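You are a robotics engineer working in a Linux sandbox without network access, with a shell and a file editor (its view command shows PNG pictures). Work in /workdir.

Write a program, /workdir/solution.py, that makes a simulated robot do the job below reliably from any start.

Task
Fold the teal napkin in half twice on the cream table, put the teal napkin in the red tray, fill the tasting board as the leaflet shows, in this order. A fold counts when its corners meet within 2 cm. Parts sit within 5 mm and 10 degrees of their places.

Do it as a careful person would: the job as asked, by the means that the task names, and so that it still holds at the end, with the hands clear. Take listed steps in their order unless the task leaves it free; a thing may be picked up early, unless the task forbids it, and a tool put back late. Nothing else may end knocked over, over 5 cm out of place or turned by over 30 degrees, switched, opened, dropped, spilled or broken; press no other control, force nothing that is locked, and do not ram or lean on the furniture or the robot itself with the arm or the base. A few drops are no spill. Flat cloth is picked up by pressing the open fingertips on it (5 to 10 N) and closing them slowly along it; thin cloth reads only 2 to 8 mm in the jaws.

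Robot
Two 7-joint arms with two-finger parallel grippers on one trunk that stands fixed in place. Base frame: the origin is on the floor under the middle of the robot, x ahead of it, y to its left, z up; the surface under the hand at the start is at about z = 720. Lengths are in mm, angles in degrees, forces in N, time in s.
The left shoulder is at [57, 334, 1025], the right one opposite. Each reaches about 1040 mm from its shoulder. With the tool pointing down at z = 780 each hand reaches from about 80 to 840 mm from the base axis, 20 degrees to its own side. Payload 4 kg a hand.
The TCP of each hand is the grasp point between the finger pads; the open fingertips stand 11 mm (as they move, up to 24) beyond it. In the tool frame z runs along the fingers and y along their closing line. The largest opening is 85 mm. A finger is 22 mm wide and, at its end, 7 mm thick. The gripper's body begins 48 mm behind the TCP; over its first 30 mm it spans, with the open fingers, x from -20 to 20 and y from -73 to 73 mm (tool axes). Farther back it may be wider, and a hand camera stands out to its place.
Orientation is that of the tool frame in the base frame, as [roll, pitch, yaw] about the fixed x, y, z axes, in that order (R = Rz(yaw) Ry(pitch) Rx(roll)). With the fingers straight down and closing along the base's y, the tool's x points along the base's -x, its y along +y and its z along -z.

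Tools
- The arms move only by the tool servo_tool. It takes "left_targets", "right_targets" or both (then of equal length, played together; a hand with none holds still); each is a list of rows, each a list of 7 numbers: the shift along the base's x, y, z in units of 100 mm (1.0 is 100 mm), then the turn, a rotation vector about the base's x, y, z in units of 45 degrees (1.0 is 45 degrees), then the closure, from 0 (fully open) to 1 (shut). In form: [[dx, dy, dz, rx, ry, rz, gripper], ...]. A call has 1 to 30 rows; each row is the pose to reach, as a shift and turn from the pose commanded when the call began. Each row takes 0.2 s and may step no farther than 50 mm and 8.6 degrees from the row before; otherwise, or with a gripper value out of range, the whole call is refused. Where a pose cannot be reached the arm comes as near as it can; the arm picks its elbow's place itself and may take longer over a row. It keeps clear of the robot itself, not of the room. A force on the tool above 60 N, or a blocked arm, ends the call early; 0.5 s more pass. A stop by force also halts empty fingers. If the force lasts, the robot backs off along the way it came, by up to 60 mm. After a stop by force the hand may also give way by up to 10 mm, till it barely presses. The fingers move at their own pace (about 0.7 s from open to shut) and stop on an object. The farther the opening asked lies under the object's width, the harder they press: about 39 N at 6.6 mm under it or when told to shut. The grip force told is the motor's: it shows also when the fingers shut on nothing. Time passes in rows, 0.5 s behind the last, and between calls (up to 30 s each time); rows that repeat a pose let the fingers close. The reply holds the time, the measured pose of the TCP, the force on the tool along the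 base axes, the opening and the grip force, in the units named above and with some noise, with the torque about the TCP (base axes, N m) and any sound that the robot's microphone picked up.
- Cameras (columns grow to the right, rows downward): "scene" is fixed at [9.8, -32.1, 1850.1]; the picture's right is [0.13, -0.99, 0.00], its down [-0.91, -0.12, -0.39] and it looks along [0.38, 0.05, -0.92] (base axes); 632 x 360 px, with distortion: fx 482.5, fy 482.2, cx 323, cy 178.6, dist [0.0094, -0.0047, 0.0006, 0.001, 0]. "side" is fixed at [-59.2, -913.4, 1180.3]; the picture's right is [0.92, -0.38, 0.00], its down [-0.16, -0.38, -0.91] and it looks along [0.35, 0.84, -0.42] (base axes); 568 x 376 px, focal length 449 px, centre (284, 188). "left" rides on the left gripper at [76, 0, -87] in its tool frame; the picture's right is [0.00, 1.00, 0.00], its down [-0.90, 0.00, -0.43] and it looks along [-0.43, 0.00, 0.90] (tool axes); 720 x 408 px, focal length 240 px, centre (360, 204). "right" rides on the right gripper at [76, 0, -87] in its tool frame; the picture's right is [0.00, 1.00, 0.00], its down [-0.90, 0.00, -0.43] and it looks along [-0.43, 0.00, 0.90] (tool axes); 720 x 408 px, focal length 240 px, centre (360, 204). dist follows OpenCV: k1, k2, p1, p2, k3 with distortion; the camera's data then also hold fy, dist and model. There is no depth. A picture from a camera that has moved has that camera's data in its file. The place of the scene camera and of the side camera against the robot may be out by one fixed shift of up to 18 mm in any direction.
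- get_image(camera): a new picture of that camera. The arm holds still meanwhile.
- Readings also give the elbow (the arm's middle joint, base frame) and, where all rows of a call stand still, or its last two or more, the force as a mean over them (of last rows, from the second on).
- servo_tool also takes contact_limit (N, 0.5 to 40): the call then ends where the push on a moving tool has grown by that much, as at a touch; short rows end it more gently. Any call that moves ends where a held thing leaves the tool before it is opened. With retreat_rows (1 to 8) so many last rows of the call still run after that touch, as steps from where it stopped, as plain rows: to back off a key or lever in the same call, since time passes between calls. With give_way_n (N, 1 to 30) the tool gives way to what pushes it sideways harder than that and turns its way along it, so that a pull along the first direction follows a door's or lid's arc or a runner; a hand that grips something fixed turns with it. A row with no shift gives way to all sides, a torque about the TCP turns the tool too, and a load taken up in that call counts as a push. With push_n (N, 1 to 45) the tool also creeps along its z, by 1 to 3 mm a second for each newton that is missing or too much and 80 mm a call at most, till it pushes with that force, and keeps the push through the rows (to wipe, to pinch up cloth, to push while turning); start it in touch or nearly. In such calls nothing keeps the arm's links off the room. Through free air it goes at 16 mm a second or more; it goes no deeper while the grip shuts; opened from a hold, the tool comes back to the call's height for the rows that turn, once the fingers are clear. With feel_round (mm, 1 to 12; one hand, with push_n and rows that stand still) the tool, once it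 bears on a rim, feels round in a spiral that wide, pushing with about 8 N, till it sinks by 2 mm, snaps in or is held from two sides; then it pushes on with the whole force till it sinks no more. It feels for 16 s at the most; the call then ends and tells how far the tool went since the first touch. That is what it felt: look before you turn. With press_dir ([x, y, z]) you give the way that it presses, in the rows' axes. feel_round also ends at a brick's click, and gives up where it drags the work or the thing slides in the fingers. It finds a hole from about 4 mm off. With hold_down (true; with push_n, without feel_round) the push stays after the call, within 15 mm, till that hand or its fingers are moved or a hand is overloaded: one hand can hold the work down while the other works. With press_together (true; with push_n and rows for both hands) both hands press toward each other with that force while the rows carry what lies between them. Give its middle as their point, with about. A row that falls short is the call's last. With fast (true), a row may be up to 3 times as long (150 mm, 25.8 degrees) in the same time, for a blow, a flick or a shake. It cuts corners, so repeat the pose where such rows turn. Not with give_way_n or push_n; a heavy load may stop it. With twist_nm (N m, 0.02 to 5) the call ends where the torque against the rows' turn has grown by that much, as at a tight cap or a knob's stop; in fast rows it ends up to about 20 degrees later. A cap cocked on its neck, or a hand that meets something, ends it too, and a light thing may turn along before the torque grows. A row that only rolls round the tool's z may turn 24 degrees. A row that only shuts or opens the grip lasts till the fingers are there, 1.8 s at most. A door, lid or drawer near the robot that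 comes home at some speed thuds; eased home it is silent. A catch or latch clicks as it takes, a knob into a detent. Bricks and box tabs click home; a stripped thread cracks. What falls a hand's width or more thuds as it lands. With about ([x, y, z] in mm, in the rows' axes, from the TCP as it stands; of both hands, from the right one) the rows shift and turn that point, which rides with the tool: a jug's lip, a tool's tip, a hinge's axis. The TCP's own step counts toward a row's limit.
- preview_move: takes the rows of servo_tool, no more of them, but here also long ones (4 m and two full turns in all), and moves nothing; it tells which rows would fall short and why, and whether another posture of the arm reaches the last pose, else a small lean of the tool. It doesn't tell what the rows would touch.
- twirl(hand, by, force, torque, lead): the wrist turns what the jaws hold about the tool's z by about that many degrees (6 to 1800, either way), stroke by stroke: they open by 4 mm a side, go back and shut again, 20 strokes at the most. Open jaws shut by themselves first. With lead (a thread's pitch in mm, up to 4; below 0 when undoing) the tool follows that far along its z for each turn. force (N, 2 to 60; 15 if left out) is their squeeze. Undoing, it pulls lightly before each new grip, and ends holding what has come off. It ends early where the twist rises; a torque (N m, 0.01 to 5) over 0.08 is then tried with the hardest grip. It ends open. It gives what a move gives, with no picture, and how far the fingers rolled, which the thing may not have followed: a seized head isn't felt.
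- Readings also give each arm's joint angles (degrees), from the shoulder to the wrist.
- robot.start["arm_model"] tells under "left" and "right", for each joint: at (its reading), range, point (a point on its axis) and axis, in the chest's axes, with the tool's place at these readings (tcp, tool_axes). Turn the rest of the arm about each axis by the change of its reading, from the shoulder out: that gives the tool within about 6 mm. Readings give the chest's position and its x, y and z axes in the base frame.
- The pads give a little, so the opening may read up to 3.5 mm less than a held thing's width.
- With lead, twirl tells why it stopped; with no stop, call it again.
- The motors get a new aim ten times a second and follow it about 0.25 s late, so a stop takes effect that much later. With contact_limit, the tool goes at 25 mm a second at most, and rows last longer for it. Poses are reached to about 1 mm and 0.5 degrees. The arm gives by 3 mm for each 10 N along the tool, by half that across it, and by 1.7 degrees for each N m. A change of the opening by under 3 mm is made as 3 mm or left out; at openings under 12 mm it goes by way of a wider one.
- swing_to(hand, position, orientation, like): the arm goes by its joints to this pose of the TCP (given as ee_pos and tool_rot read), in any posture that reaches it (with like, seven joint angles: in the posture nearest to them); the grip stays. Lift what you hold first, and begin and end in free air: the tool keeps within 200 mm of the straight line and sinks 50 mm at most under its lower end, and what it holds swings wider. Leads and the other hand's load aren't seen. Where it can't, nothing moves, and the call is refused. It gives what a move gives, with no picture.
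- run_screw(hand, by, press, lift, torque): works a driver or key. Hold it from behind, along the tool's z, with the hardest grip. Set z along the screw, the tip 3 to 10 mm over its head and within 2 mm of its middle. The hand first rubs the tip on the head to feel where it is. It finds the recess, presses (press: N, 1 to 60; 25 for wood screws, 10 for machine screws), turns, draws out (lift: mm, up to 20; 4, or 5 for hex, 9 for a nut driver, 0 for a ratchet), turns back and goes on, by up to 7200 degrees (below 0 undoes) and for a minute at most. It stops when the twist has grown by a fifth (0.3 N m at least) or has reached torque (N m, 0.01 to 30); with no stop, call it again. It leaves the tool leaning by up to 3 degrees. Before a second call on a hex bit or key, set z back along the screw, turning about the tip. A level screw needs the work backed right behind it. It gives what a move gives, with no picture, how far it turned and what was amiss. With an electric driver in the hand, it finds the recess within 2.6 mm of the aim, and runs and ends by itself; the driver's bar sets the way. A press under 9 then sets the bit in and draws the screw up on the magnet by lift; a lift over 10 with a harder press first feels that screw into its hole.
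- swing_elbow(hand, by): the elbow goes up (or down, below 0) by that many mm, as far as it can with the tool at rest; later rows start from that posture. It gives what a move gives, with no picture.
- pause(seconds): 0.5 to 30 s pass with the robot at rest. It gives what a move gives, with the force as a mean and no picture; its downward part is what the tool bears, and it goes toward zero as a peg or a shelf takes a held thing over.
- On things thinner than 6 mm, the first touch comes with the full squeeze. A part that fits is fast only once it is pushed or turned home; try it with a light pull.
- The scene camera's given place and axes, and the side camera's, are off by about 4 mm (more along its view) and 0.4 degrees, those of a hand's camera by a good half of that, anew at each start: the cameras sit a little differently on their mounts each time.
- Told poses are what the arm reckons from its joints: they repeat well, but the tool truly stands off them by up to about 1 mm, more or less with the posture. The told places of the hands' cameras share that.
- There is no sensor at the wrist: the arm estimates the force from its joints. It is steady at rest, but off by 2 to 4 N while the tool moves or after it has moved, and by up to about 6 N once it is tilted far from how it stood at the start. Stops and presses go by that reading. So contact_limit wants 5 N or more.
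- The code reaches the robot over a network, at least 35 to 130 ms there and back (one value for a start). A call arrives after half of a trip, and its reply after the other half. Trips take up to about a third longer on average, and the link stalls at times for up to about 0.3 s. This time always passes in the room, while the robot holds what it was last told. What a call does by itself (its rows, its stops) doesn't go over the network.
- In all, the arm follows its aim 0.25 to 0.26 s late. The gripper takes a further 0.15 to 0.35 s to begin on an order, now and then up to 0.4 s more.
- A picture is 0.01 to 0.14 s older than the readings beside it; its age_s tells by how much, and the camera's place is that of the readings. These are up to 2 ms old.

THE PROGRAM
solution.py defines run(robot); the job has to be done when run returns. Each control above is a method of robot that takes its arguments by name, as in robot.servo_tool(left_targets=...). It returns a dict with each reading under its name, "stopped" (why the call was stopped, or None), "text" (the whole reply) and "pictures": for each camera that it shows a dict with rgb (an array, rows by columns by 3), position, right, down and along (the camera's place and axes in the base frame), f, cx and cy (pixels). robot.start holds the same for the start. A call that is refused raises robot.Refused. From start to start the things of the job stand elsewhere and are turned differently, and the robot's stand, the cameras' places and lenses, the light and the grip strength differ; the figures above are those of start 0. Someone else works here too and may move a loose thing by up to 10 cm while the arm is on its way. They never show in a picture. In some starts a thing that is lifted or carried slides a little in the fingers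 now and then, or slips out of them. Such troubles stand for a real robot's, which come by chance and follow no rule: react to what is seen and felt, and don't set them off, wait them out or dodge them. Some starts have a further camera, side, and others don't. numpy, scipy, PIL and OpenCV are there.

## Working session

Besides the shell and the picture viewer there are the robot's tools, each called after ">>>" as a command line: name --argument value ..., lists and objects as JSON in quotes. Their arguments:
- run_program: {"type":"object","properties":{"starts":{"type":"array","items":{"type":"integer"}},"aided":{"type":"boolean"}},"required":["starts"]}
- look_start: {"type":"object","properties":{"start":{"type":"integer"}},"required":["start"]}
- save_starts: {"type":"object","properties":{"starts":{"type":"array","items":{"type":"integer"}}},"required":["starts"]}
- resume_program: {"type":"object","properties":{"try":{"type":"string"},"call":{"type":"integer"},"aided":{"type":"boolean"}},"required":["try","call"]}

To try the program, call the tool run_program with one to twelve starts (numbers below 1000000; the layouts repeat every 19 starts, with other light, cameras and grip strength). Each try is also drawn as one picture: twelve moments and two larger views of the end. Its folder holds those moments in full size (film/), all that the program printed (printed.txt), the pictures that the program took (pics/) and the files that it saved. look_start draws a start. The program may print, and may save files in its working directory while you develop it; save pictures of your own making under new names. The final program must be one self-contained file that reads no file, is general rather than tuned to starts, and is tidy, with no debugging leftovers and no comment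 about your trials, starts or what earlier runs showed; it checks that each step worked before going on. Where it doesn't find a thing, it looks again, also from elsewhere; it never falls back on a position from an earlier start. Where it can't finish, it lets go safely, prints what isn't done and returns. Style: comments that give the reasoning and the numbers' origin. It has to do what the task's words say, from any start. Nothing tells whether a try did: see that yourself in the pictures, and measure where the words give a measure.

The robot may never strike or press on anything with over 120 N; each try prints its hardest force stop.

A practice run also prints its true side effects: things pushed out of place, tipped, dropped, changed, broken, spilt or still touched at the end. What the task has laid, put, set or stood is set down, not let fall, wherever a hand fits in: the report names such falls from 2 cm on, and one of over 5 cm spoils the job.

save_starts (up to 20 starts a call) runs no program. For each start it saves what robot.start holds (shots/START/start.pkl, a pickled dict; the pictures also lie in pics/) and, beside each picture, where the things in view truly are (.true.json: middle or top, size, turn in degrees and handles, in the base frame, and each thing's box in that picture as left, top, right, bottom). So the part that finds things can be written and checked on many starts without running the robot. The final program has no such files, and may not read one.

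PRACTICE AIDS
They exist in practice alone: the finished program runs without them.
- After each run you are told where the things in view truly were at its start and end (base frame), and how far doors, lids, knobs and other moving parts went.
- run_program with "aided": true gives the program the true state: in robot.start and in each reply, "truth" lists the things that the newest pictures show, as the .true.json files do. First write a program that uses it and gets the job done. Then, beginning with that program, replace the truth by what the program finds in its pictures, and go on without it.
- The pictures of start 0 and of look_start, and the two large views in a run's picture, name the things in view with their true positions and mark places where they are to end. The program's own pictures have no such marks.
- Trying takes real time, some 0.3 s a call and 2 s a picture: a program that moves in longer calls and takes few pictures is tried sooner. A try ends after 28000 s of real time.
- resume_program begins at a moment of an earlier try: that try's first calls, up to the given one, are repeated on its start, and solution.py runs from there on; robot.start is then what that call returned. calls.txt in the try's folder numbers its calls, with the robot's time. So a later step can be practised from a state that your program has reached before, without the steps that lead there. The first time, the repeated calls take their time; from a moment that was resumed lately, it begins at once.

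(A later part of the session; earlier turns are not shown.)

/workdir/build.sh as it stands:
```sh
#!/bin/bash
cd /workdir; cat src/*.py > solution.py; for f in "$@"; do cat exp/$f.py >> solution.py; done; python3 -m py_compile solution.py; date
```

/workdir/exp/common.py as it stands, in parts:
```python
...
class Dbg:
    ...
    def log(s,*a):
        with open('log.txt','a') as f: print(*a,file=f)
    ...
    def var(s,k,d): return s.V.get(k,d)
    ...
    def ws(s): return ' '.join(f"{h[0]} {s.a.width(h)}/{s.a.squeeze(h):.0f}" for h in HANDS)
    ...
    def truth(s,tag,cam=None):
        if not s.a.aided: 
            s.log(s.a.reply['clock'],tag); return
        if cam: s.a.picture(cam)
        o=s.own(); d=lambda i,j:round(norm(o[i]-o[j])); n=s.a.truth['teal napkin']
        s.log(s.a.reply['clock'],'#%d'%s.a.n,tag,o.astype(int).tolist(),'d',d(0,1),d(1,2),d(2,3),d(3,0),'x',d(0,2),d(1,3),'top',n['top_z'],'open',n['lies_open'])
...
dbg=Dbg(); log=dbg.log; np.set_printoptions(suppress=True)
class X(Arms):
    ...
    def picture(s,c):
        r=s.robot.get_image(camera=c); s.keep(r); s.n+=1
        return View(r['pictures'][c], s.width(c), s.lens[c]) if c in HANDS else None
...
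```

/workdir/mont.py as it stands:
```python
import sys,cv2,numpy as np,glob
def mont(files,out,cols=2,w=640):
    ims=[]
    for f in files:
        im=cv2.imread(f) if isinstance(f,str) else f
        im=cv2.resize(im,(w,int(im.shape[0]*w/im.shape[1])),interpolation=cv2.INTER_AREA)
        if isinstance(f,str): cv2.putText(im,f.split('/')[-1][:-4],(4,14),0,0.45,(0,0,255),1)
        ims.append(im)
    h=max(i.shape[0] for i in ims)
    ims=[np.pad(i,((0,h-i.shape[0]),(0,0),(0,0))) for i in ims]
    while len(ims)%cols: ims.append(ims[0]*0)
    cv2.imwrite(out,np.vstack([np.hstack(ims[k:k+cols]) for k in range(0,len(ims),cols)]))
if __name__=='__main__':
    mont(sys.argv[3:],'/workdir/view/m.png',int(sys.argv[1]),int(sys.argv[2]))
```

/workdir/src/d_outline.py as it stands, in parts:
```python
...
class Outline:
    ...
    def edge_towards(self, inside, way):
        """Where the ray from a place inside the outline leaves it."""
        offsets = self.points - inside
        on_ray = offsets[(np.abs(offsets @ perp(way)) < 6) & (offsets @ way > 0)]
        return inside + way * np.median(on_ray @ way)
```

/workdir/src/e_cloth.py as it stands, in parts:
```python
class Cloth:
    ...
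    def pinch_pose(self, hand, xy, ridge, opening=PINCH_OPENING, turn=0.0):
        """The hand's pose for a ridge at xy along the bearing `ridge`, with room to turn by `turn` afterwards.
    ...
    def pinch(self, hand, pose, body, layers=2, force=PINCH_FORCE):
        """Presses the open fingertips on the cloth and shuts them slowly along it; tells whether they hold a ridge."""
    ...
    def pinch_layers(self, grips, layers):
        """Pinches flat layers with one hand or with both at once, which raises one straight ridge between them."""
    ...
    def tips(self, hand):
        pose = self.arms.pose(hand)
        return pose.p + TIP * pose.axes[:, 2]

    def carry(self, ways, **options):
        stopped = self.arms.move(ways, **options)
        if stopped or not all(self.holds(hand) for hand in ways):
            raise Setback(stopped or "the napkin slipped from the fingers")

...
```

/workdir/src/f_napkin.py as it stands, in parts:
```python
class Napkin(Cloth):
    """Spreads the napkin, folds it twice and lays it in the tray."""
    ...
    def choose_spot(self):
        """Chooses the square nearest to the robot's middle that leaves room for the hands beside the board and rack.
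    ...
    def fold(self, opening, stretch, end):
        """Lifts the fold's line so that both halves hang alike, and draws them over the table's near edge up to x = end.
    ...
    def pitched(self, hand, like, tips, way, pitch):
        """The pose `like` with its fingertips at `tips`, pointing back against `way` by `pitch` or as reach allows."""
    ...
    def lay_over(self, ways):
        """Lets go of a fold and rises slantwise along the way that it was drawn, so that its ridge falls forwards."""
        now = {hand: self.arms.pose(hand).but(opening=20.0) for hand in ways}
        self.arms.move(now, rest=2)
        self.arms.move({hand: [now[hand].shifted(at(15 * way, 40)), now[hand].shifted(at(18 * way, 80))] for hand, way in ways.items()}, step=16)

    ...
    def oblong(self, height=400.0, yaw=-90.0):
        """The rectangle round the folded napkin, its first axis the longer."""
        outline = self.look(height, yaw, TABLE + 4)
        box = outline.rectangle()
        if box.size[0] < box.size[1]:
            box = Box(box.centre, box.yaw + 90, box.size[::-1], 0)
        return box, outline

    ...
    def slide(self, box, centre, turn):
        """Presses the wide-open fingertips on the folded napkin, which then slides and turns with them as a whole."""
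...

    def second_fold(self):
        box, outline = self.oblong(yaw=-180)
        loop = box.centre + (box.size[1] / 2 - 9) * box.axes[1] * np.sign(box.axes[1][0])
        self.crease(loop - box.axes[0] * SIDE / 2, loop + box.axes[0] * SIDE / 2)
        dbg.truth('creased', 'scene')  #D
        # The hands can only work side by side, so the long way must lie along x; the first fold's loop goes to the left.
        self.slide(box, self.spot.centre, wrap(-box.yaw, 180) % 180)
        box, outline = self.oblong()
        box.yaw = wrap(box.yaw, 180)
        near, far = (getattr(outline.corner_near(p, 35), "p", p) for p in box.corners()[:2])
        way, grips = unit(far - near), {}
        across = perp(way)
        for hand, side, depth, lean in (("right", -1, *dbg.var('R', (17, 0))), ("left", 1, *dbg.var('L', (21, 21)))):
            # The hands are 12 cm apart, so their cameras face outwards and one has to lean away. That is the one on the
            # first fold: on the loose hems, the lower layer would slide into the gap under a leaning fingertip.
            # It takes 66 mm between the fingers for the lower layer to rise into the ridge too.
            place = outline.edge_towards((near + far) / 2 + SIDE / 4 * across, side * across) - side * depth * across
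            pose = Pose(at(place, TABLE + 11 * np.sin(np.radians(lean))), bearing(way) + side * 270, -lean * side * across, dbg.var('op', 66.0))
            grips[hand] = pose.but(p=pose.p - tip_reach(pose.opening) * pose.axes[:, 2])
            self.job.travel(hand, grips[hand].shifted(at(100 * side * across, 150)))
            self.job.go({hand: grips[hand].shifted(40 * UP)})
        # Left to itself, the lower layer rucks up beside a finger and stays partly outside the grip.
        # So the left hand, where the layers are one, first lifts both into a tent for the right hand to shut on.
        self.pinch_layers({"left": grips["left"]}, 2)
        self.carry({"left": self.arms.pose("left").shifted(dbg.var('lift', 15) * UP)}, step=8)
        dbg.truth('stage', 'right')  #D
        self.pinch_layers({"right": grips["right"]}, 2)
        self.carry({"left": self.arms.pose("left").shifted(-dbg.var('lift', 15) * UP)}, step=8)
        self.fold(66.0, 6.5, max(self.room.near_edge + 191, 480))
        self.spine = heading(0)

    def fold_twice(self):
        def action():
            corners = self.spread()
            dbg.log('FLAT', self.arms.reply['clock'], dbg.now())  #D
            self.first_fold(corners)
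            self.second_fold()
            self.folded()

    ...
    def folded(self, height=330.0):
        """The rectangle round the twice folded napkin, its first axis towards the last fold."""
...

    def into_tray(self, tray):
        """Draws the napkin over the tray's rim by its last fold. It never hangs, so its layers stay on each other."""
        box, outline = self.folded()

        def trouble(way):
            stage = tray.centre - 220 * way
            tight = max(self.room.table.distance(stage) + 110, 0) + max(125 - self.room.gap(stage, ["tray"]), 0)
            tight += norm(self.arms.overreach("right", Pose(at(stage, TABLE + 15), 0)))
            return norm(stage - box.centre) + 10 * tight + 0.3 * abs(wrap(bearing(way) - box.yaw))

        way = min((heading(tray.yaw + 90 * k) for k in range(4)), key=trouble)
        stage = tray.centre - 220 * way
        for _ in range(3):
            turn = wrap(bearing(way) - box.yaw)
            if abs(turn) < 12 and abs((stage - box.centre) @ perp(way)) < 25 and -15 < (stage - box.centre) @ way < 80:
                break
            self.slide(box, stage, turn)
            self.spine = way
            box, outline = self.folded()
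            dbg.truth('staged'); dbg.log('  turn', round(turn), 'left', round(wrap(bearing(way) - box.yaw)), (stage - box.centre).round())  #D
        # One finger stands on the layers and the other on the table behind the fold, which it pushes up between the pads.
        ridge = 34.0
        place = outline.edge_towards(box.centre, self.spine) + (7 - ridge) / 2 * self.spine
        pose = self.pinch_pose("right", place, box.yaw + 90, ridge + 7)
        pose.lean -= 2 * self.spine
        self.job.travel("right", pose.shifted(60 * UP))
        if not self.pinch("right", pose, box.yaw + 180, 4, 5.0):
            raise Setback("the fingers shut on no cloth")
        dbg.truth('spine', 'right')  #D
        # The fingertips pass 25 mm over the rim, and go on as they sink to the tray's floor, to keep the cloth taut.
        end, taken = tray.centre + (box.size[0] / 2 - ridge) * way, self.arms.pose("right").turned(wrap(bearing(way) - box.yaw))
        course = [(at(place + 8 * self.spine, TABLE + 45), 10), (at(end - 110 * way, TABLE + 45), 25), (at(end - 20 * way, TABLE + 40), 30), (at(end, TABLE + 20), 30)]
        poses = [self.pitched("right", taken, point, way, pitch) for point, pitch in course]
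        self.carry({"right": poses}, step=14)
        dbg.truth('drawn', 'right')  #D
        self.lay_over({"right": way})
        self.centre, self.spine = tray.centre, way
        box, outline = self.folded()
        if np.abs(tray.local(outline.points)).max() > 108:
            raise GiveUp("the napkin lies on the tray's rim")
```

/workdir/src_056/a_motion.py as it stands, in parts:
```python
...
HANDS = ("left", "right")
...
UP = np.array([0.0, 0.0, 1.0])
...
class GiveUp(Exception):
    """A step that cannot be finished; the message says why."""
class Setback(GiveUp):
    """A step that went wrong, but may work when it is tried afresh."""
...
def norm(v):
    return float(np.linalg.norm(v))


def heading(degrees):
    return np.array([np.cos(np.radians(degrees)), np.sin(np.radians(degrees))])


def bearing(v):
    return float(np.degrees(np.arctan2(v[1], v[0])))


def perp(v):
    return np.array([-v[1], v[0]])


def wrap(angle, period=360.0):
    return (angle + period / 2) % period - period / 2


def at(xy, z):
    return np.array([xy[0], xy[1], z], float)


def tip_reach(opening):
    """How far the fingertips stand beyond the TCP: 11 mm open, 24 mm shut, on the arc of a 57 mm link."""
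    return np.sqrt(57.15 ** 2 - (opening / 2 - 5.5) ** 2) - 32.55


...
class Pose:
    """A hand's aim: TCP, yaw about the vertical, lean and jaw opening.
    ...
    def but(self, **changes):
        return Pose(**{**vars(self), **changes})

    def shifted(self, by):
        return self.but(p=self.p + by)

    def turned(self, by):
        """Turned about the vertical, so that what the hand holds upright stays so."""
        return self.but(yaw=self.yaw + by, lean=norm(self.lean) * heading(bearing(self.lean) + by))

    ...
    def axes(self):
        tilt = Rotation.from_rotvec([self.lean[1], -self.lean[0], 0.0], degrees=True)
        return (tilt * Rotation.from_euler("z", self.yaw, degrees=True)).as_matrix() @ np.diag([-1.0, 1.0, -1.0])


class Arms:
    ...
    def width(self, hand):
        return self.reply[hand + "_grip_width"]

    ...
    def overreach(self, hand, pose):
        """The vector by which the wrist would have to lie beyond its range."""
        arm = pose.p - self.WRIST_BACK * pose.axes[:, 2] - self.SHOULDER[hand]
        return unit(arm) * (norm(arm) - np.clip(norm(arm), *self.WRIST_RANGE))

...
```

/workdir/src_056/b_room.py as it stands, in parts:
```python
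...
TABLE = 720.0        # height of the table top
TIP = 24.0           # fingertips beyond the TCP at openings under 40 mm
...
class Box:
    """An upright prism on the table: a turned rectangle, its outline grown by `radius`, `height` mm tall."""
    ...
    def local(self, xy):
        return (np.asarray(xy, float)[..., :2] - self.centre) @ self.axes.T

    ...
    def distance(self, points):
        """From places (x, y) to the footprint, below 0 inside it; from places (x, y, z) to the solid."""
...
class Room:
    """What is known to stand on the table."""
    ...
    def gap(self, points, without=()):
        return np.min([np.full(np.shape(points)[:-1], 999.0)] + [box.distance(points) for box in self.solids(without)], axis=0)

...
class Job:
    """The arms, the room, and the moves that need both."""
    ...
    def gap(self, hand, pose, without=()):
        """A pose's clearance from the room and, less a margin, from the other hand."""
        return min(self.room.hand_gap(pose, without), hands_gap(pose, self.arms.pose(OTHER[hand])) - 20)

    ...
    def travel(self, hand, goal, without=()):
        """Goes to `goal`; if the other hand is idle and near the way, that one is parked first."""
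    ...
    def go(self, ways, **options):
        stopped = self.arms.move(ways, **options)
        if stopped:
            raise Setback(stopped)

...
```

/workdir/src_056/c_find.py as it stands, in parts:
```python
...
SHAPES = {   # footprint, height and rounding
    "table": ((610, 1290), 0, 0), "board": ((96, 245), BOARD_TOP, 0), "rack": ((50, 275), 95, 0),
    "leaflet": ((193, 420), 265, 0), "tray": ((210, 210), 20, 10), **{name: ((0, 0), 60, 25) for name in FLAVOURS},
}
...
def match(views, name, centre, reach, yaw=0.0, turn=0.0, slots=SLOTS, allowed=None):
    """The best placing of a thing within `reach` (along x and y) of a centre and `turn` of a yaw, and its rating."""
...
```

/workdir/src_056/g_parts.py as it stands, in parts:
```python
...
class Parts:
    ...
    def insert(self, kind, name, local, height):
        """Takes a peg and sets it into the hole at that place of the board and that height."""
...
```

```bash
cd /workdir; cat pk.py; cat lg.sh; for d in runs/*; do [ -f $d/variant.txt ] && echo $d $(tail -n +2 $d/variant.txt | tr '\n' ';' | cut -c1-150); done | tail -70
```

```text
"""pictures of logged tags: pk.py RUN TAG[,TAG] [-n LAST] starts... -> prints files"""
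import sys,re,glob
def files(run,s,tags):
    d=f'runs/{run}_start{s}'; calls=[l.split() for l in open(d+'/calls.txt')]
    pics=[f for f in sorted(glob.glob(d+'/pics/*.png'),key=lambda f:int(f.split('/')[-1].split('_')[0])) if '/000_' not in f]
    gi=[c for c in calls if c[-1]=='get_image']; off=len(gi)-len(pics); out=[]
    for l in open(d+'/log.txt'):
        m=re.match(r'\s*([\d.]+) (?:#\d+ )?(\w+)',l)
        if m and m[2] in tags:
            cand=[i for i,c in enumerate(gi) if float(c[1])<float(m[1])+0.8]
            out.append(pics[cand[-1]-off])
    return out
if __name__=='__main__':
    a=sys.argv[3:]; n=None
    if '-n' in a: i=a.index('-n'); n=int(a[i+1]); del a[i:i+2]
    for s in a:
        f=files(sys.argv[1],s,sys.argv[2].split(','))
        print(*(f[-n:] if n else f))
#!/bin/bash
grep -v '^TRUTH' runs/$1_start$2/log.txt | grep -E "${3:-.}" | sed -E 's/\.0\b//g; s/, /,/g; s/ +/ /g; s/([0-9]\.[0-9])[0-9]+/\1/g; s/ [0-9]{2}:[0-9]{2} / /; s/\. / /g; s/\.\]/]/g' | cut -c1-${W:-170}
runs/015_start12
runs/016_start12
runs/017_start12
runs/018_start12 box,o=look_box(a,job,n); out=heading(box.yaw)*np.sign(heading(box.yaw)[1]);second(a,job,n,box,out,['right'],28,-40,60); look_box(a,job,n); gaps(a,'end
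runs/019_start12 box,o=look_box(a,job,n); turn(a,job,n,box,np.array([450,-30]),90 if wrap(box.yaw,180)<0 else -90); box,o=look_box(a,job,n); gaps(a,'turned');out=-head
runs/020_start12 box,o=look_box(a,job,n); out=heading(box.yaw)*np.sign(heading(box.yaw)[1]);pinch2(n,'right',box.centre,box.yaw+90);job.go({'left':Pose([330,260,900],9
runs/021_start12 box,o=look_box(a,job,n); turn(a,job,n,box,np.array([420,-30]),90 if wrap(box.yaw,180)<0 else -90); box,o=look_box(a,job,n); gaps(a,'turned');second2(a
runs/022_start12 job.go({h:a.pose(h).but(yaw=bearing(across)+(0 if h=='left' else -180)).shifted(at(15*way,-18)) for h in HANDS});let_off(a,HANDS,way);o=n.look(); gaps
runs/025_start5 def cp(h,i,depth,op):; w=unit(c-o[i]); xy=o[i]+depth*w; p=n.pinch_pose(h,xy,bearing(w)); return p.but(opening=op);def peek(h,p,tag):; job.travel
runs/026_start5 def cp(h,i,depth,op):; w=unit(c-o[i]); xy=o[i]+depth*w; p=n.pinch_pose(h,xy,bearing(w)); return p.but(opening=op);for h,i,d in (('left',3,27),('rig
runs/033_start0 fold2(n);
runs/034_start0 fold2(n,opening=66,rows=9);
runs/035_start0 fold2(n,opening=56,rows=8,lean=(0,26),depth=(20,28));
runs/036_start0 fold2(n,look=False);
runs/037_start0 fold2(n,opening=80,rows=9,look=False);
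runs/038_start0 scan(n,[-5,-30,20,-55,45,70,-80,0]);
runs/039_start0 fold2(n);
runs/040_start0 fold2(n);
runs/041_start0 fold2(n,opening=70,low=12,release=(20,0,40));
runs/042_start0 fold3(n);
runs/043_start0 fold3(n,opening=66,stretch=6,dip=20,depth=(22,22));
runs/047_start57 p2(n,g2(n),stages=5,pics=True);hang(n);
runs/048_start57 p2(n,g2(n));hang(n);
runs/049_start57 p2(n,g2(n),force=18);hang(n);
runs/050_start57 n.fold(g2(n,opening=66),2,6.5,480);dbg.truth('end','scene');
runs/051_start57 fold_tray(n);
runs/052_start57 p2(n,gv(n),lead=3,stages=3,pics=True);hang(n);
runs/053_start57 seq(n,gv(n));hang(n);
runs/054_start57 p2(n,gv(n,opening=48),lead=2,stages=3,pics=True);hang(n);
runs/055_start57 p2(n,gv(n,tilt=(-2,0)),force=10);hang(n);
runs/056_start57 p2(n,gv(n,opening=82),stages=3,pics=True);hang(n);
```

```bash
cd /workdir; python3 mont.py 4 480 $(python3 pk.py 057 stage 77 83 85 87 78 80 82 86) >/dev/null 2>&1; ls -la view/m.png; python3 pk.py 057 stage 77
```

```text
-rw-r--r-- 1 agent agent 1262620 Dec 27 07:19 view/m.png
runs/057_start77/pics/209_right.png
```

View /workdir/view/m.png

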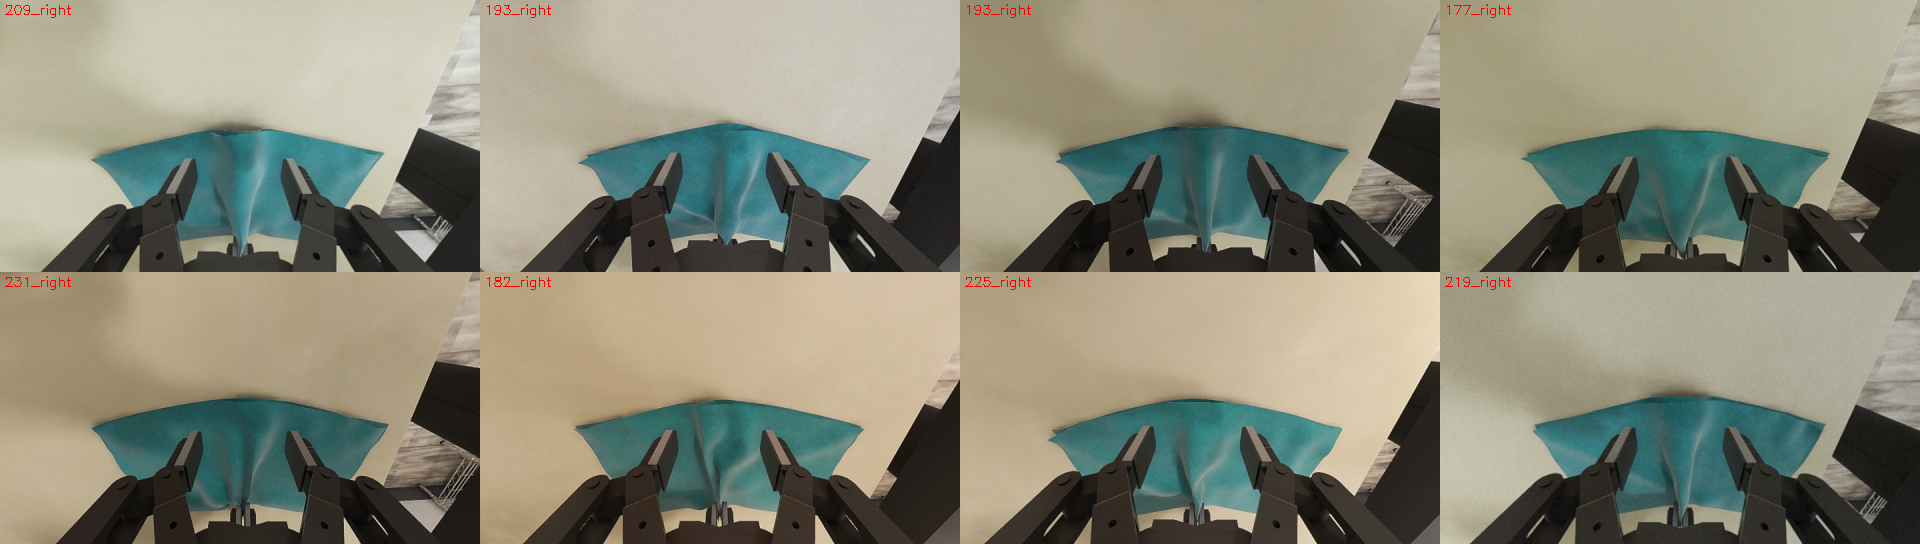

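```bash
cd /workdir; cat > exp/q.py <<'EOF'
def resume(robot,run,start):
    a=X(robot)
    for h in HANDS:
        if a.width(h)<12: a.opening[h]=0.0
    import sys,re; sys.path.insert(0,'/workdir'); import tr
    T={t['name']:t for t in tr.truth(start%19)}; a.picture('scene'); T.update(a.truth); room=Room()
    for k,(size,height,radius) in SHAPES.items():
        t=T[dbg.NAMES.get(k,k+' taster')]; box=Box(t.get('centre',t.get('top')),wrap(t['yaw']+90,90),size,height,radius)
        if k=='table': room.table=box
        else: room.things[k]=box
    for l in open(f'/workdir/runs/{run}_start{start}/log.txt'):
        m=re.match(r'lens (\w+) \[(.*?)\]',l)
        if m: a.lens[m[1]]=np.array(m[2].split(),float)
    job=Job(a,room); n=Napkin(job,np.array(T['teal napkin']['centre'][:2])); n.choose_spot(); log('FLAT 0')
    return a,job,n
def fold_tray(n,tray=True,**V):
    dbg.V=V; n.second_fold()
    if tray: n.into_tray(n.room.things['tray'])
    else: n.folded()
    dbg.truth('END','scene')
def run(robot):
    f=sorted(glob.glob('/workdir/q/*.py'))[0]; src=open(f).read(); os.rename(f,'variant.txt'); log('VARIANT',f,src.split('\n')[1])
    g=globals(); g['robot']=robot; exec(src,g)
EOF
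cat ed.py; python3 - <<'EOF'
from ed import *
f='src/f_napkin.py'
s=open(f).read()
s=s.replace('''    def second_fold(self):
        box, outline = self.oblong(yaw=-180)''','''    def turn_lengthwise(self):
        box, outline = self.oblong(yaw=-180)''')
s=s.replace('''wrap(-box.yaw, 180) % 180)
        box, outline = self.oblong()
''','''wrap(-box.yaw, 180) % 180)

    def second_fold(self):
        box, outline = self.oblong()
''')
s=s.replace('''            self.second_fold()
''','''            self.turn_lengthwise()
            self.second_fold()
''')
a=s.index('''        self.carry({"left": self.arms.pose("left").shifted(dbg.var('lift', 15)''')
b=s.index('''        self.fold(66.0, 6.5''')
s=s[:a]+'''        taken, tips = self.arms.pose("left"), self.tips("left")
        for lift, roll in dbg.var('tent', [(40, 0)]):
            raised = taken.but(lean=taken.lean - roll * across)
            self.carry({"left": raised.but(p=tips + lift * UP - TIP * raised.axes[:, 2])}, step=8)
            dbg.truth('stage', 'right')  #D
        if dbg.var('air', 0):
            pose = grips["right"].shifted(dbg.var('air', 0) * UP)
            self.job.go({"right": pose}, step=15)
            self.job.go({"right": [pose.but(opening=o, p=pose.p + (tip_reach(o) - tip_reach(pose.opening)) * UP) for o in np.linspace(pose.opening, 0, 8)]}, rest=2)
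            dbg.log('  pinched', dbg.ws())  #D
            self.carry({"left": taken.shifted(dbg.var('air', 0) * UP)}, step=8)
        else:
            self.pinch_layers({"right": grips["right"]}, 2)
            self.carry({"left": taken}, step=8)
'''+s[b:]
a=s.index('    def into_tray')
s=s[:a]+'''    def into_tray(self, tray):
        """Draws the napkin over the tray's corner by its own middle, where all layers are one. It never hangs."""
        box, outline = self.folded()
        aside, back, reach = (45, 290, 112) if dbg.var('by', 'corner') != 'spine' else (0, 220, 79)

        def trouble(way):
            stage = tray.centre - back * way
            tight = max(self.room.table.distance(stage) + 110, 0) + max(125 - self.room.gap(stage, ["tray"]), 0)
            tight += norm(self.arms.overreach("right", Pose(at(stage, TABLE + 15), 0)))
            return norm(stage - box.centre) + 10 * tight + 0.3 * abs(wrap(bearing(way) - box.yaw - aside))

        way = min((heading(tray.yaw + aside + 90 * k) for k in range(4)), key=trouble)
        stage = tray.centre - back * way
        for _ in range(3):
            turn = wrap(bearing(way) - box.yaw - aside)
            if abs(turn) < 12 and abs((stage - box.centre) @ perp(way)) < 25 and -15 < (stage - box.centre) @ way < 80:
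                break
            self.slide(box, stage, turn)
            self.spine = heading(bearing(way) - aside)
            box, outline = self.folded()
            dbg.truth('staged'); dbg.log('  turn', round(turn), 'left', round(wrap(bearing(way) - box.yaw - aside)), (stage - box.centre).round())  #D
        out = heading(box.yaw + aside)
        tip = outline.edge_towards(box.centre, out)
        if dbg.var('by', 'corner') == 'ridge':
            ridge = dbg.var('ridge', 24.0)
            place = tip - ridge * out
            pose = self.pinch_pose("right", place, bearing(out), dbg.var('wide', 50.0))
        else:
            # One finger stands on the layers and the other on the table behind the fold, which it pushes up between the pads.
            ridge = dbg.var('ridge', 34.0)
            place = tip + (7 - ridge) / 2 * out
            pose = self.pinch_pose("right", place, bearing(out) + 90, ridge + 7)
            pose.lean -= 2 * out
        self.job.travel("right", pose.shifted(60 * UP))
        if not self.pinch("right", pose, bearing(-out), 4, 5.0):
            raise Setback("the fingers shut on no cloth")
        dbg.truth('spine', 'right')  #D
        # The fingertips pass 20 mm over the rim, and go on as they sink to the tray's floor, to keep the cloth taut.
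        end, taken = tray.centre + (reach - ridge) * way, self.arms.pose("right").turned(wrap(bearing(way) - bearing(out)))
        high, pitch = TABLE + dbg.var('high', 38), dbg.var('pitch', 30)
        course = [(at(place + 8 * out, high), pitch / 3), (at(end - 110 * way, high), pitch), (at(end - 30 * way, high - 8), pitch), (at(end, TABLE + 16), pitch)]
        poses = [self.pitched("right", taken, point, way, pitch) for point, pitch in course]
        self.carry({"right": poses[:2]}, step=14)
        dbg.truth('half', 'right')  #D
        self.carry({"right": poses[2:]}, step=14)
        dbg.truth('drawn', 'right')  #D
        self.lay_over({"right": way})
        self.centre, self.spine = tray.centre, heading(bearing(way) - aside)
        box, outline = self.folded()
        if np.abs(tray.local(outline.points)).max() > 108:
            raise GiveUp("the napkin lies on the tray's rim")
'''
open(f,'w').write(s)
EOF
rm -f q/*; printf "a,job,n=resume(robot,'046',57)\nfold_tray(n,tent=[(25,0),(40,0),(40,15),(55,15),(55,0)],by='corner')\n" > q/01.py; ./build.sh common q; sed -n 135,142p runs/046_start57/calls.txt
```

```text
def sub(f,a,b,n=1):
    s=open(f).read(); assert a in s,(f,a); open(f,'w').write(s.replace(a,b) if n==0 else s.replace(a,b,n))
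def between(f,start,end,new):
    s=open(f).read(); i=s.index(start); j=s.index(end,i) if end else len(s); open(f,'w').write(s[:i]+new+s[j:])
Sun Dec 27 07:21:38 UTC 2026
135 313.0 s servo_tool
136 314.8 s servo_tool
137 317.9 s servo_tool
138 318.9 s servo_tool
139 321.0 s servo_tool
140 321.1 s get_image
141 326.3 s servo_tool
142 328.7 s servo_tool
```

>>> resume_program --try "046_start57" --call 139 --aided true

```text
start 57: the program ran to its end; ended at 453 s after 65 calls; force stops 0; side effects: none; picture: runs/058_start57/film.png
truly, at the start (base frame, mm): teal napkin middle [493.0, -136.0, 740.0], its own corners [[496.0, -26.0, 721.0], [550.0, -143.0, 739.0], [552.0, -195.0, 721.0], [437.0, -163.0, 721.0]], 21% lying open; cream table top [505.0, -100.0, 720.0], turned -90.0 degrees; red tray top [384.0, -403.0, 724.0], turned -84.0 degrees; vanilla taster middle [428.0, 224.0, 750.0], turned 161.0 degrees; wafer roll middle [557.0, 356.0, 762.0], turned -95.0 degrees; gelato spoon middle [547.0, 237.0, 771.0], turned -95.0 degrees; strawberry taster middle [460.0, 82.0, 750.0], turned -44.0 degrees; wafer roll middle [554.0, 317.0, 762.0], turned -95.0 degrees; gelato spoon middle [543.0, 197.0, 771.0], turned -95.0 degrees; chocolate taster middle [466.0, 393.0, 750.0], turned 99.0 degrees; wafer roll middle [550.0, 277.0, 762.0], turned -95.0 degrees; gelato spoon middle [540.0, 157.0, 771.0], turned -95.0 degrees; table number middle [536.0, 117.0, 771.0], turned -95.0 degrees; garnish rack middle [547.0, 237.0, 734.0], turned -95.0 degrees; tasting leaflet middle [699.0, 310.0, 853.0], turned -90.0 degrees; tasting board middle [330.0, 225.0, 730.0], turned -90.0 degrees
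truly, at the end (base frame, mm): teal napkin middle [392.0, -489.0, 727.0], its own corners [[464.0, -412.0, 725.0], [445.0, -415.0, 731.0], [472.0, -418.0, 733.0], [472.0, -419.0, 729.0]], 26% lying open; cream table top [505.0, -100.0, 720.0], turned -90.0 degrees; red tray top [384.0, -483.0, 724.0], turned -84.0 degrees; vanilla taster middle [428.0, 224.0, 750.0], turned 161.0 degrees; wafer roll middle [557.0, 356.0, 762.0], turned -95.0 degrees; gelato spoon middle [547.0, 237.0, 771.0], turned -95.0 degrees; strawberry taster middle [460.0, 82.0, 750.0], turned -44.0 degrees; wafer roll middle [554.0, 317.0, 762.0], turned -95.0 degrees; gelato spoon middle [543.0, 197.0, 771.0], turned -95.0 degrees; chocolate taster middle [466.0, 393.0, 750.0], turned 99.0 degrees; wafer roll middle [550.0, 277.0, 762.0], turned -95.0 degrees; gelato spoon middle [540.0, 157.0, 771.0], turned -95.0 degrees; table number middle [536.0, 117.0, 771.0], turned -95.0 degrees; red tray middle [384.0, -483.0, 730.0], turned -84.0 degrees; tasting board middle [330.0, 225.0, 730.0], turned -90.0 degrees; garnish rack middle [547.0, 237.0, 734.0], turned -95.0 degrees
```

```bash
cd /workdir; python3 fs.py 058; W=220 ./lg.sh 058 57 'hang|drag|look|spine|half|drawn|pinch'; python3 mont.py 4 480 $(python3 pk.py 058 stage,pinched,hang,dragged,spine,half,drawn 57) $(python3 pk.py 058 look -n 1 57) >/dev/null 2>&1
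```

```text
57 
  F0 look 6,8[157x312]t9 P3.2/17|66.4/0 stag 6,8 stag 6,7 stag 5,8 stag 6,8 stag 6,7 P3.2/18|6.8/4 A3.2/17|3.6/21 pinc 6,7L198/205 U3.2/18|3.6/22 hang 60z7/46/26/0 3.2/17|3.6/21 drag 40 look 37[159x160]t26 look 36[160x156]t26 p2.0 spin 36 half 29 draw 27 look 27[158x163]t29
322.3 #3 look [[601,-238,728],[293,-224,729],[293,-228,724],[605,-240,721]] d 308 6 312 8 x 308 313 top 729 open 0.5
 pinched l 3.2/17 r 66.4/0
 pinched l 3.2/18 r 6.8/4
369.9 #26 pinched [[554,-223,726],[358,-197,727],[354,-199,722],[557,-224,721]] d 198 7 205 6 x 201 201 top 772 open 0.3
376.3 #29 hang [[199,-242,797],[154,-248,836],[166,-253,816],[178,-238,790]] d 60 24 32 22 x 40 53 top 935 open 0.0
385.3 #33 dragged [[391,-248,721],[420,-248,731],[382,-252,729],[381,-245,724]] d 31 38 9 11 x 13 40 top 778 open 0.2
404.9 #41 look [[390,-248,721],[413,-248,736],[380,-252,729],[379,-245,723]] d 27 34 9 12 x 13 37 top 746 open 0.2
423.7 #50 look [[629,-176,721],[605,-174,736],[638,-173,729],[638,-180,723]] d 28 34 9 10 x 12 36 top 746 open 0.2
 pinch right [ 506.1 -320.5 743.9] -222 [1 1] op 41 w 2 21.8
438.4 #56 spine [[621,-193,721],[597,-191,736],[630,-191,729],[630,-198,723]] d 28 34 9 10 x 12 36 top 746 open 0.2
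442.2 #58 half [[524,-327,721],[508,-328,734],[534,-331,725],[533,-333,721]] d 21 28 5 11 x 11 29 top 768 open 0.2
444.6 #60 drawn [[464,-412,725],[445,-415,731],[472,-418,733],[472,-419,729]] d 20 27 4 11 x 13 27 top 750 open 0.2
453 #64 look [[464,-412,725],[445,-415,731],[472,-418,733],[472,-419,729]] d 20 27 4 11 x 13 27 top 749 open 0.2
```

View /workdir/view/m.png

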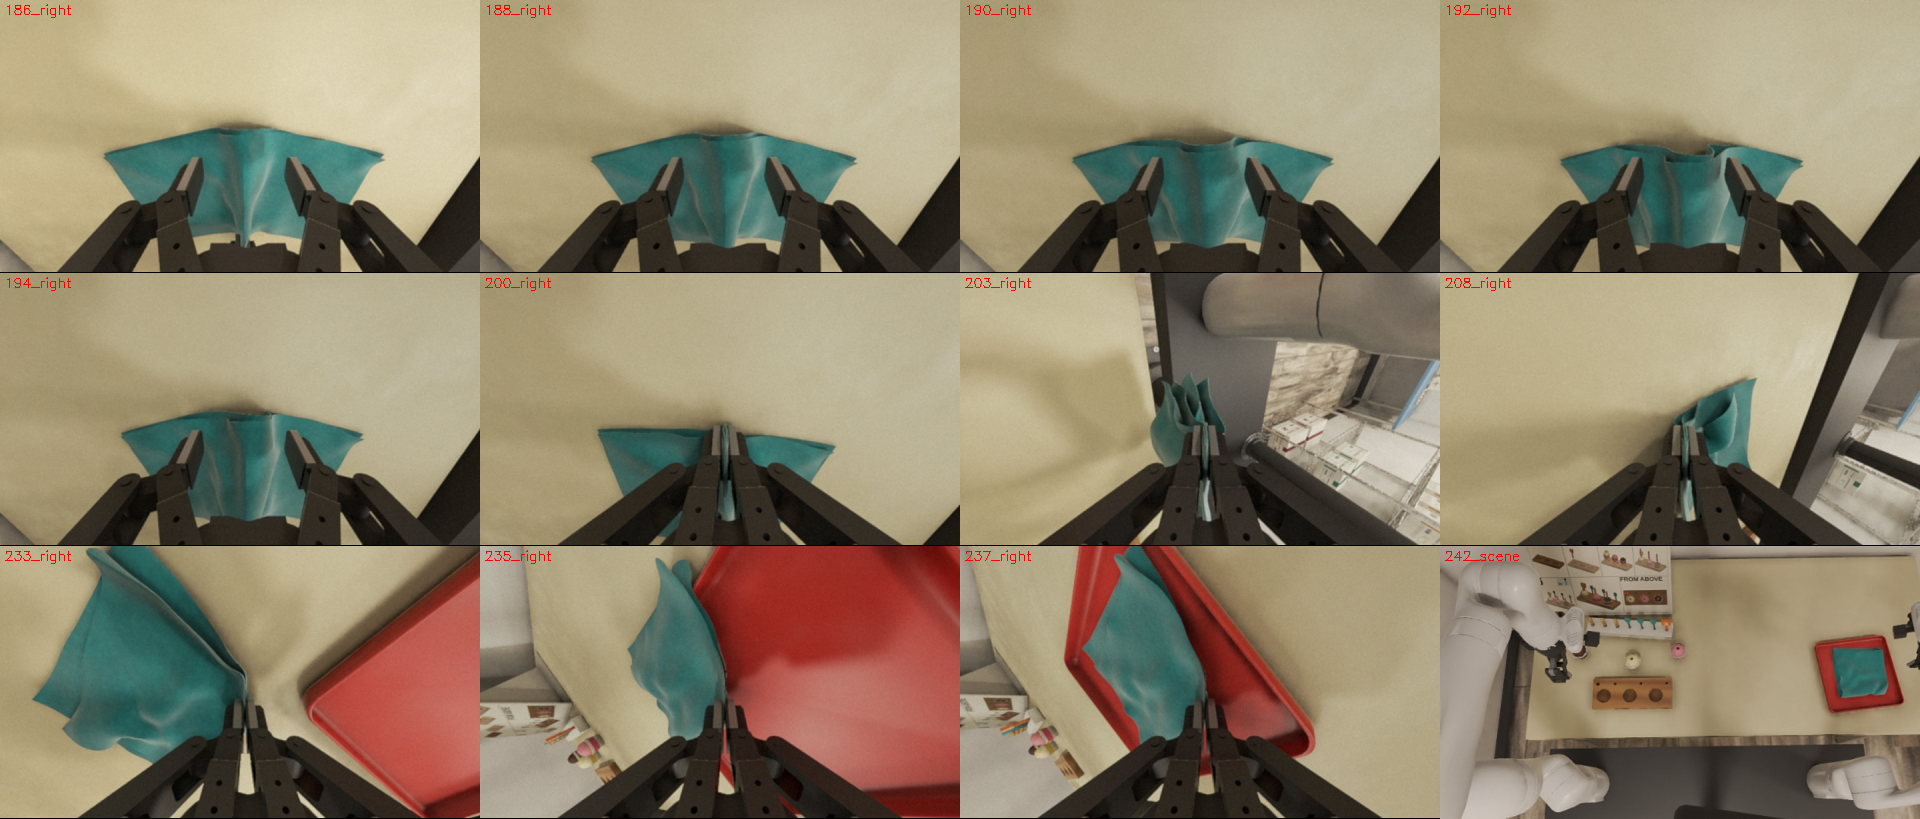

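```bash
cd /workdir; cat crop.py; f=""; for s in 77 85 78 82 83 86; do f="$f $(python3 pk.py 057 pinched -n 1 $s)"; done; for s in 77 85 78 82 83 86; do f="$f $(python3 pk.py 057 hang -n 1 $s)"; done; python3 crop.py 6 320 280 130 440 330 $f; W=150 ./lg.sh 058 57 stage; for s in 77 85 78 82 83 86; do echo $s; W=150 ./lg.sh 057 $s 'stage|pinched \[|hang' | tail -3; done
```

```text
import sys,cv2,mont
cols,w,x0,y0,x1,y1=map(int,sys.argv[1:7]); ims=[]
for f in sys.argv[7:]:
    im=cv2.imread(f)[y0:y1,x0:x1]; im=cv2.resize(im,(w,int(w*(y1-y0)/(x1-x0))),interpolation=cv2.INTER_CUBIC)
    cv2.putText(im,f.split('/')[-3].split('start')[-1]+':'+f.split('/')[-1][:-4],(4,14),0,0.45,(0,0,255),1); ims.append(im)
mont.mont(ims,'/workdir/view/m.png',cols,w)
350.3 #13 stage [[595,-208,727],[305,-196,729],[304,-200,724],[600,-209,721]] d 290 6 296 8 x 291 295 top 769 open 0.4
351.5 #15 stage [[589,-204,727],[311,-191,729],[310,-195,724],[593,-205,721]] d 278 6 283 7 x 279 282 top 790 open 0.4
352.7 #17 stage [[588,-203,727],[314,-191,728],[313,-194,724],[593,-204,721]] d 274 5 280 8 x 275 279 top 794 open 0.4
353.7 #19 stage [[580,-200,727],[324,-188,728],[322,-192,724],[585,-201,721]] d 256 6 263 8 x 258 261 top 808 open 0.3
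354.8 #21 stage [[580,-200,727],[324,-188,728],[323,-192,724],[584,-201,721]] d 256 6 261 7 x 257 260 top 806 open 0.3
423.7 #50 staged [[629,-176,721],[605,-174,736],[638,-173,729],[638,-180,723]] d 28 34 9 10 x 12 36 top 746 open 0.2
77
401.3 #180 pinched [[643,-254,728],[414,-244,722],[400,-243,721],[640,-251,721]] d 229 14 240 8 x 243 226 top 756 open 0.3
407.5 #183 hang [[334,-254,769],[309,-252,778],[312,-253,767],[322,-246,770]] d 27 11 13 14 x 22 16 top 921 open 0.0
457.4 #207 staged [[457,-367,721],[461,-371,728],[456,-368,729],[461,-364,726]] d 9 6 7 7 x 8 7 top 733 open 0.2
85
379.3 #167 pinched [[639,-150,731],[401,-146,722],[399,-146,721],[643,-153,721]] d 238 2 244 11 x 240 242 top 755 open 0.3
385.3 #170 hang [[329,-151,771],[299,-156,776],[305,-156,770],[305,-153,768]] d 31 8 4 24 x 25 10 top 919 open 0.0
436.9 #194 staged [[672,-124,721],[673,-123,728],[674,-120,727],[672,-121,727]] d 7 3 2 7 x 7 2 top 730 open 0.2
78
456.8 #200 pinched [[394,-137,721],[397,-133,722],[640,-154,725],[649,-149,727]] d 5 244 10 255 x 247 253 top 752 open 0.4
462.6 #203 hang [[310,-150,770],[309,-148,777],[333,-148,770],[327,-138,753]] d 7 25 21 27 x 23 32 top 919 open 0.0
512.3 #227 staged [[549,-116,724],[554,-116,726],[547,-122,721],[550,-103,721]] d 5 10 19 13 x 7 14 top 741 open 0.2
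82
445.3 #197 pinched [[572,-93,727],[326,-87,721],[317,-81,721],[574,-96,721]] d 246 11 257 7 x 255 248 top 749 open 0.4
451.7 #200 hang [[225,-98,772],[211,-97,781],[207,-89,755],[213,-99,769]] d 17 27 18 12 x 26 12 top 918 open 0.0
501.7 #224 staged [[565,-67,721],[567,-62,724],[577,-45,725],[564,-61,723]] d 6 20 21 6 x 25 3 top 742 open 0.2
83
392 #169 pinched [[565,-228,729],[322,-204,722],[312,-205,722],[565,-227,721]] d 244 10 254 8 x 254 244 top 754 open 0.4
398.4 #172 hang [[241,-228,773],[211,-227,779],[217,-218,751],[221,-219,773]] d 31 30 22 22 x 34 14 top 921 open 0.0
446.9 #196 staged [[272,-405,721],[273,-397,725],[259,-382,726],[275,-404,726]] d 9 21 27 6 x 27 7 top 738 open 0.2
86
442.5 #193 pinched [[382,-232,723],[642,-253,721],[639,-251,725],[418,-241,732]] d 261 5 221 38 x 258 225 top 751 open 0.4
448.4 #196 hang [[303,-245,758],[320,-253,766],[329,-254,772],[292,-254,789]] d 20 11 41 34 x 31 36 top 920 open 0.0
496.7 #220 staged [[495,-523,727],[508,-536,722],[513,-534,721],[525,-534,733]] d 19 5 17 33 x 22 20 top 739 open 0.2
```

View /workdir/view/m.png

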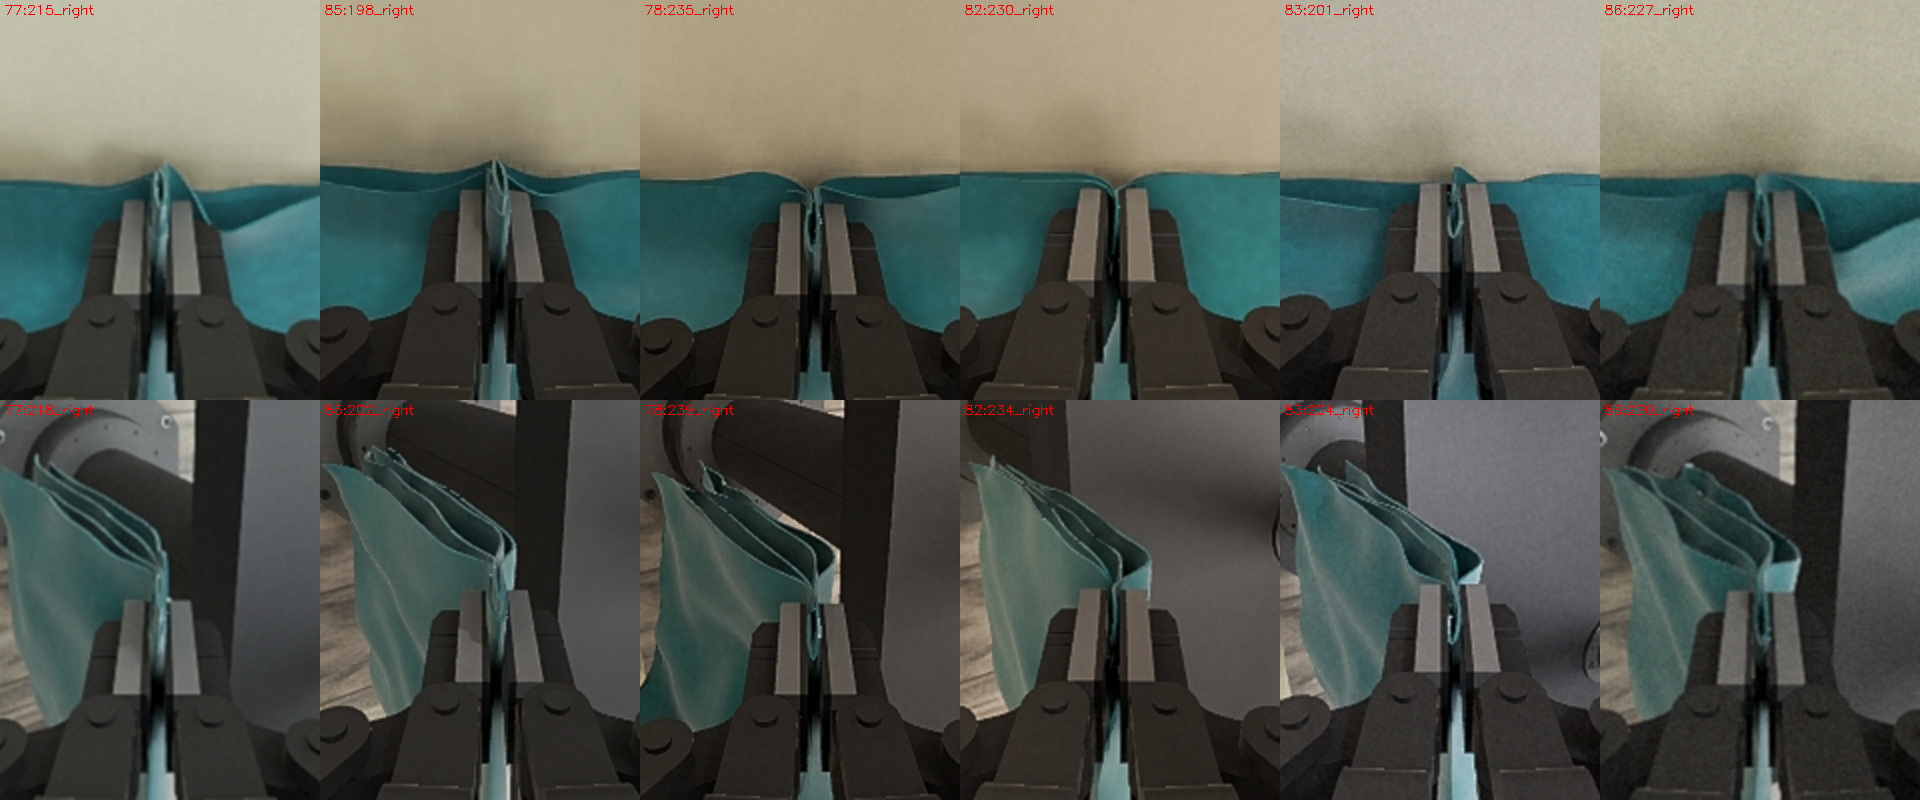

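```bash
cd /workdir; sed -i "s/self.fold(66.0, 6.5, max/self.fold(66.0, dbg.var('stretch', 6.5), max/" src/f_napkin.py; printf "a,job,n=resume(robot,'046',57)\nfold_tray(n,tent=[(25,0)],R=(60,15),air=3,stretch=3,by='corner')\n" > q/01.py; ./build.sh common q
```

```text
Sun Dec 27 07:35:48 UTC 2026
```

>>> resume_program --try "046_start57" --call 139 --aided true

```text
start 57: the program ran to its end; ended at 452 s after 56 calls; force stops 0; side effects: none; picture: runs/059_start57/film.png
truly, at the start (base frame, mm): teal napkin middle [493.0, -136.0, 740.0], its own corners [[496.0, -26.0, 721.0], [550.0, -143.0, 739.0], [552.0, -195.0, 721.0], [437.0, -163.0, 721.0]], 21% lying open; cream table top [505.0, -100.0, 720.0], turned -90.0 degrees; red tray top [384.0, -403.0, 724.0], turned -84.0 degrees; vanilla taster middle [428.0, 224.0, 750.0], turned 161.0 degrees; wafer roll middle [557.0, 356.0, 762.0], turned -95.0 degrees; gelato spoon middle [547.0, 237.0, 771.0], turned -95.0 degrees; strawberry taster middle [460.0, 82.0, 750.0], turned -44.0 degrees; wafer roll middle [554.0, 317.0, 762.0], turned -95.0 degrees; gelato spoon middle [543.0, 197.0, 771.0], turned -95.0 degrees; chocolate taster middle [466.0, 393.0, 750.0], turned 99.0 degrees; wafer roll middle [550.0, 277.0, 762.0], turned -95.0 degrees; gelato spoon middle [540.0, 157.0, 771.0], turned -95.0 degrees; table number middle [536.0, 117.0, 771.0], turned -95.0 degrees; garnish rack middle [547.0, 237.0, 734.0], turned -95.0 degrees; tasting leaflet middle [699.0, 310.0, 853.0], turned -90.0 degrees; tasting board middle [330.0, 225.0, 730.0], turned -90.0 degrees
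truly, at the end (base frame, mm): teal napkin middle [382.0, -476.0, 728.0], its own corners [[427.0, -376.0, 725.0], [440.0, -405.0, 730.0], [445.0, -396.0, 731.0], [437.0, -380.0, 728.0]], 28% lying open; cream table top [505.0, -100.0, 720.0], turned -90.0 degrees; red tray top [384.0, -483.0, 724.0], turned -84.0 degrees; vanilla taster middle [428.0, 224.0, 750.0], turned 161.0 degrees; wafer roll middle [557.0, 356.0, 762.0], turned -95.0 degrees; gelato spoon middle [547.0, 237.0, 771.0], turned -95.0 degrees; strawberry taster middle [460.0, 82.0, 750.0], turned -44.0 degrees; wafer roll middle [554.0, 317.0, 762.0], turned -95.0 degrees; gelato spoon middle [543.0, 197.0, 771.0], turned -95.0 degrees; chocolate taster middle [466.0, 393.0, 750.0], turned 99.0 degrees; wafer roll middle [550.0, 277.0, 762.0], turned -95.0 degrees; gelato spoon middle [540.0, 157.0, 771.0], turned -95.0 degrees; table number middle [536.0, 117.0, 771.0], turned -95.0 degrees; red tray middle [384.0, -483.0, 730.0], turned -84.0 degrees; tasting board middle [330.0, 225.0, 730.0], turned -90.0 degrees; garnish rack middle [547.0, 237.0, 734.0], turned -95.0 degrees
```

```bash
cd /workdir; python3 fs.py 059; W=220 ./lg.sh 059 57 'hang|drag|look|spine|half|drawn|pinch'; python3 mont.py 4 480 $(python3 pk.py 059 stage,pinched,hang,dragged,spine,drawn,look 57) >/dev/null 2>&1
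```

```text
57 
  F0 look 6,8[157x312]t9 P3.2/19|66.4/0 stag 6,7 P3.2/18|2.8/11 pinc 6,8L254/261 U3.2/19|2.8/10 hang 30z6/11/2/0 3.2/19|2.8/10 drag 29 look 29[156x157]t27 look 32[156x159]t24 p2.0 spin 29 half 25 draw 33 look 32[162x177]t28
322.3 #3 look [[601,-238,728],[293,-224,729],[293,-228,724],[605,-240,721]] d 308 6 312 8 x 308 313 top 729 open 0.5
 pinched l 3.2/19 r 66.4/0
 pinched l 3.2/18 r 2.8/11
372.5 #17 pinched [[573,-226,727],[320,-210,728],[317,-213,724],[578,-227,721]] d 254 6 261 8 x 256 259 top 759 open 0.4
378.9 #20 hang [[194,-206,766],[165,-203,771],[173,-212,762],[183,-205,760]] d 30 15 12 13 x 22 21 top 926 open 0.0
387.7 #24 dragged [[362,-204,720],[354,-223,723],[353,-231,723],[355,-202,722]] d 21 8 29 8 x 29 21 top 768 open 0.2
406.5 #32 look [[362,-204,720],[354,-223,723],[353,-231,723],[354,-202,722]] d 21 8 29 8 x 29 21 top 747 open 0.2
424.8 #41 look [[623,-193,721],[628,-169,725],[627,-163,724],[631,-195,722]] d 25 6 32 8 x 30 26 top 744 open 0.2
 pinch right [ 518.6 -323.7 744.5] -215 [1 2] op 41 w 2 21.6
437.1 #47 spine [[617,-206,721],[620,-186,725],[620,-179,723],[625,-208,722]] d 21 7 29 8 x 27 23 top 743 open 0.2
440.9 #49 half [[502,-304,721],[512,-325,729],[515,-318,723],[511,-306,721]] d 25 10 13 9 x 19 21 top 767 open 0.2
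443.3 #51 drawn [[427,-376,725],[440,-406,730],[445,-397,731],[437,-380,728]] d 33 10 19 11 x 28 26 top 745 open 0.2
451.8 #55 look [[427,-376,725],[440,-405,730],[445,-396,731],[437,-380,728]] d 32 10 18 11 x 28 25 top 748 open 0.2
```

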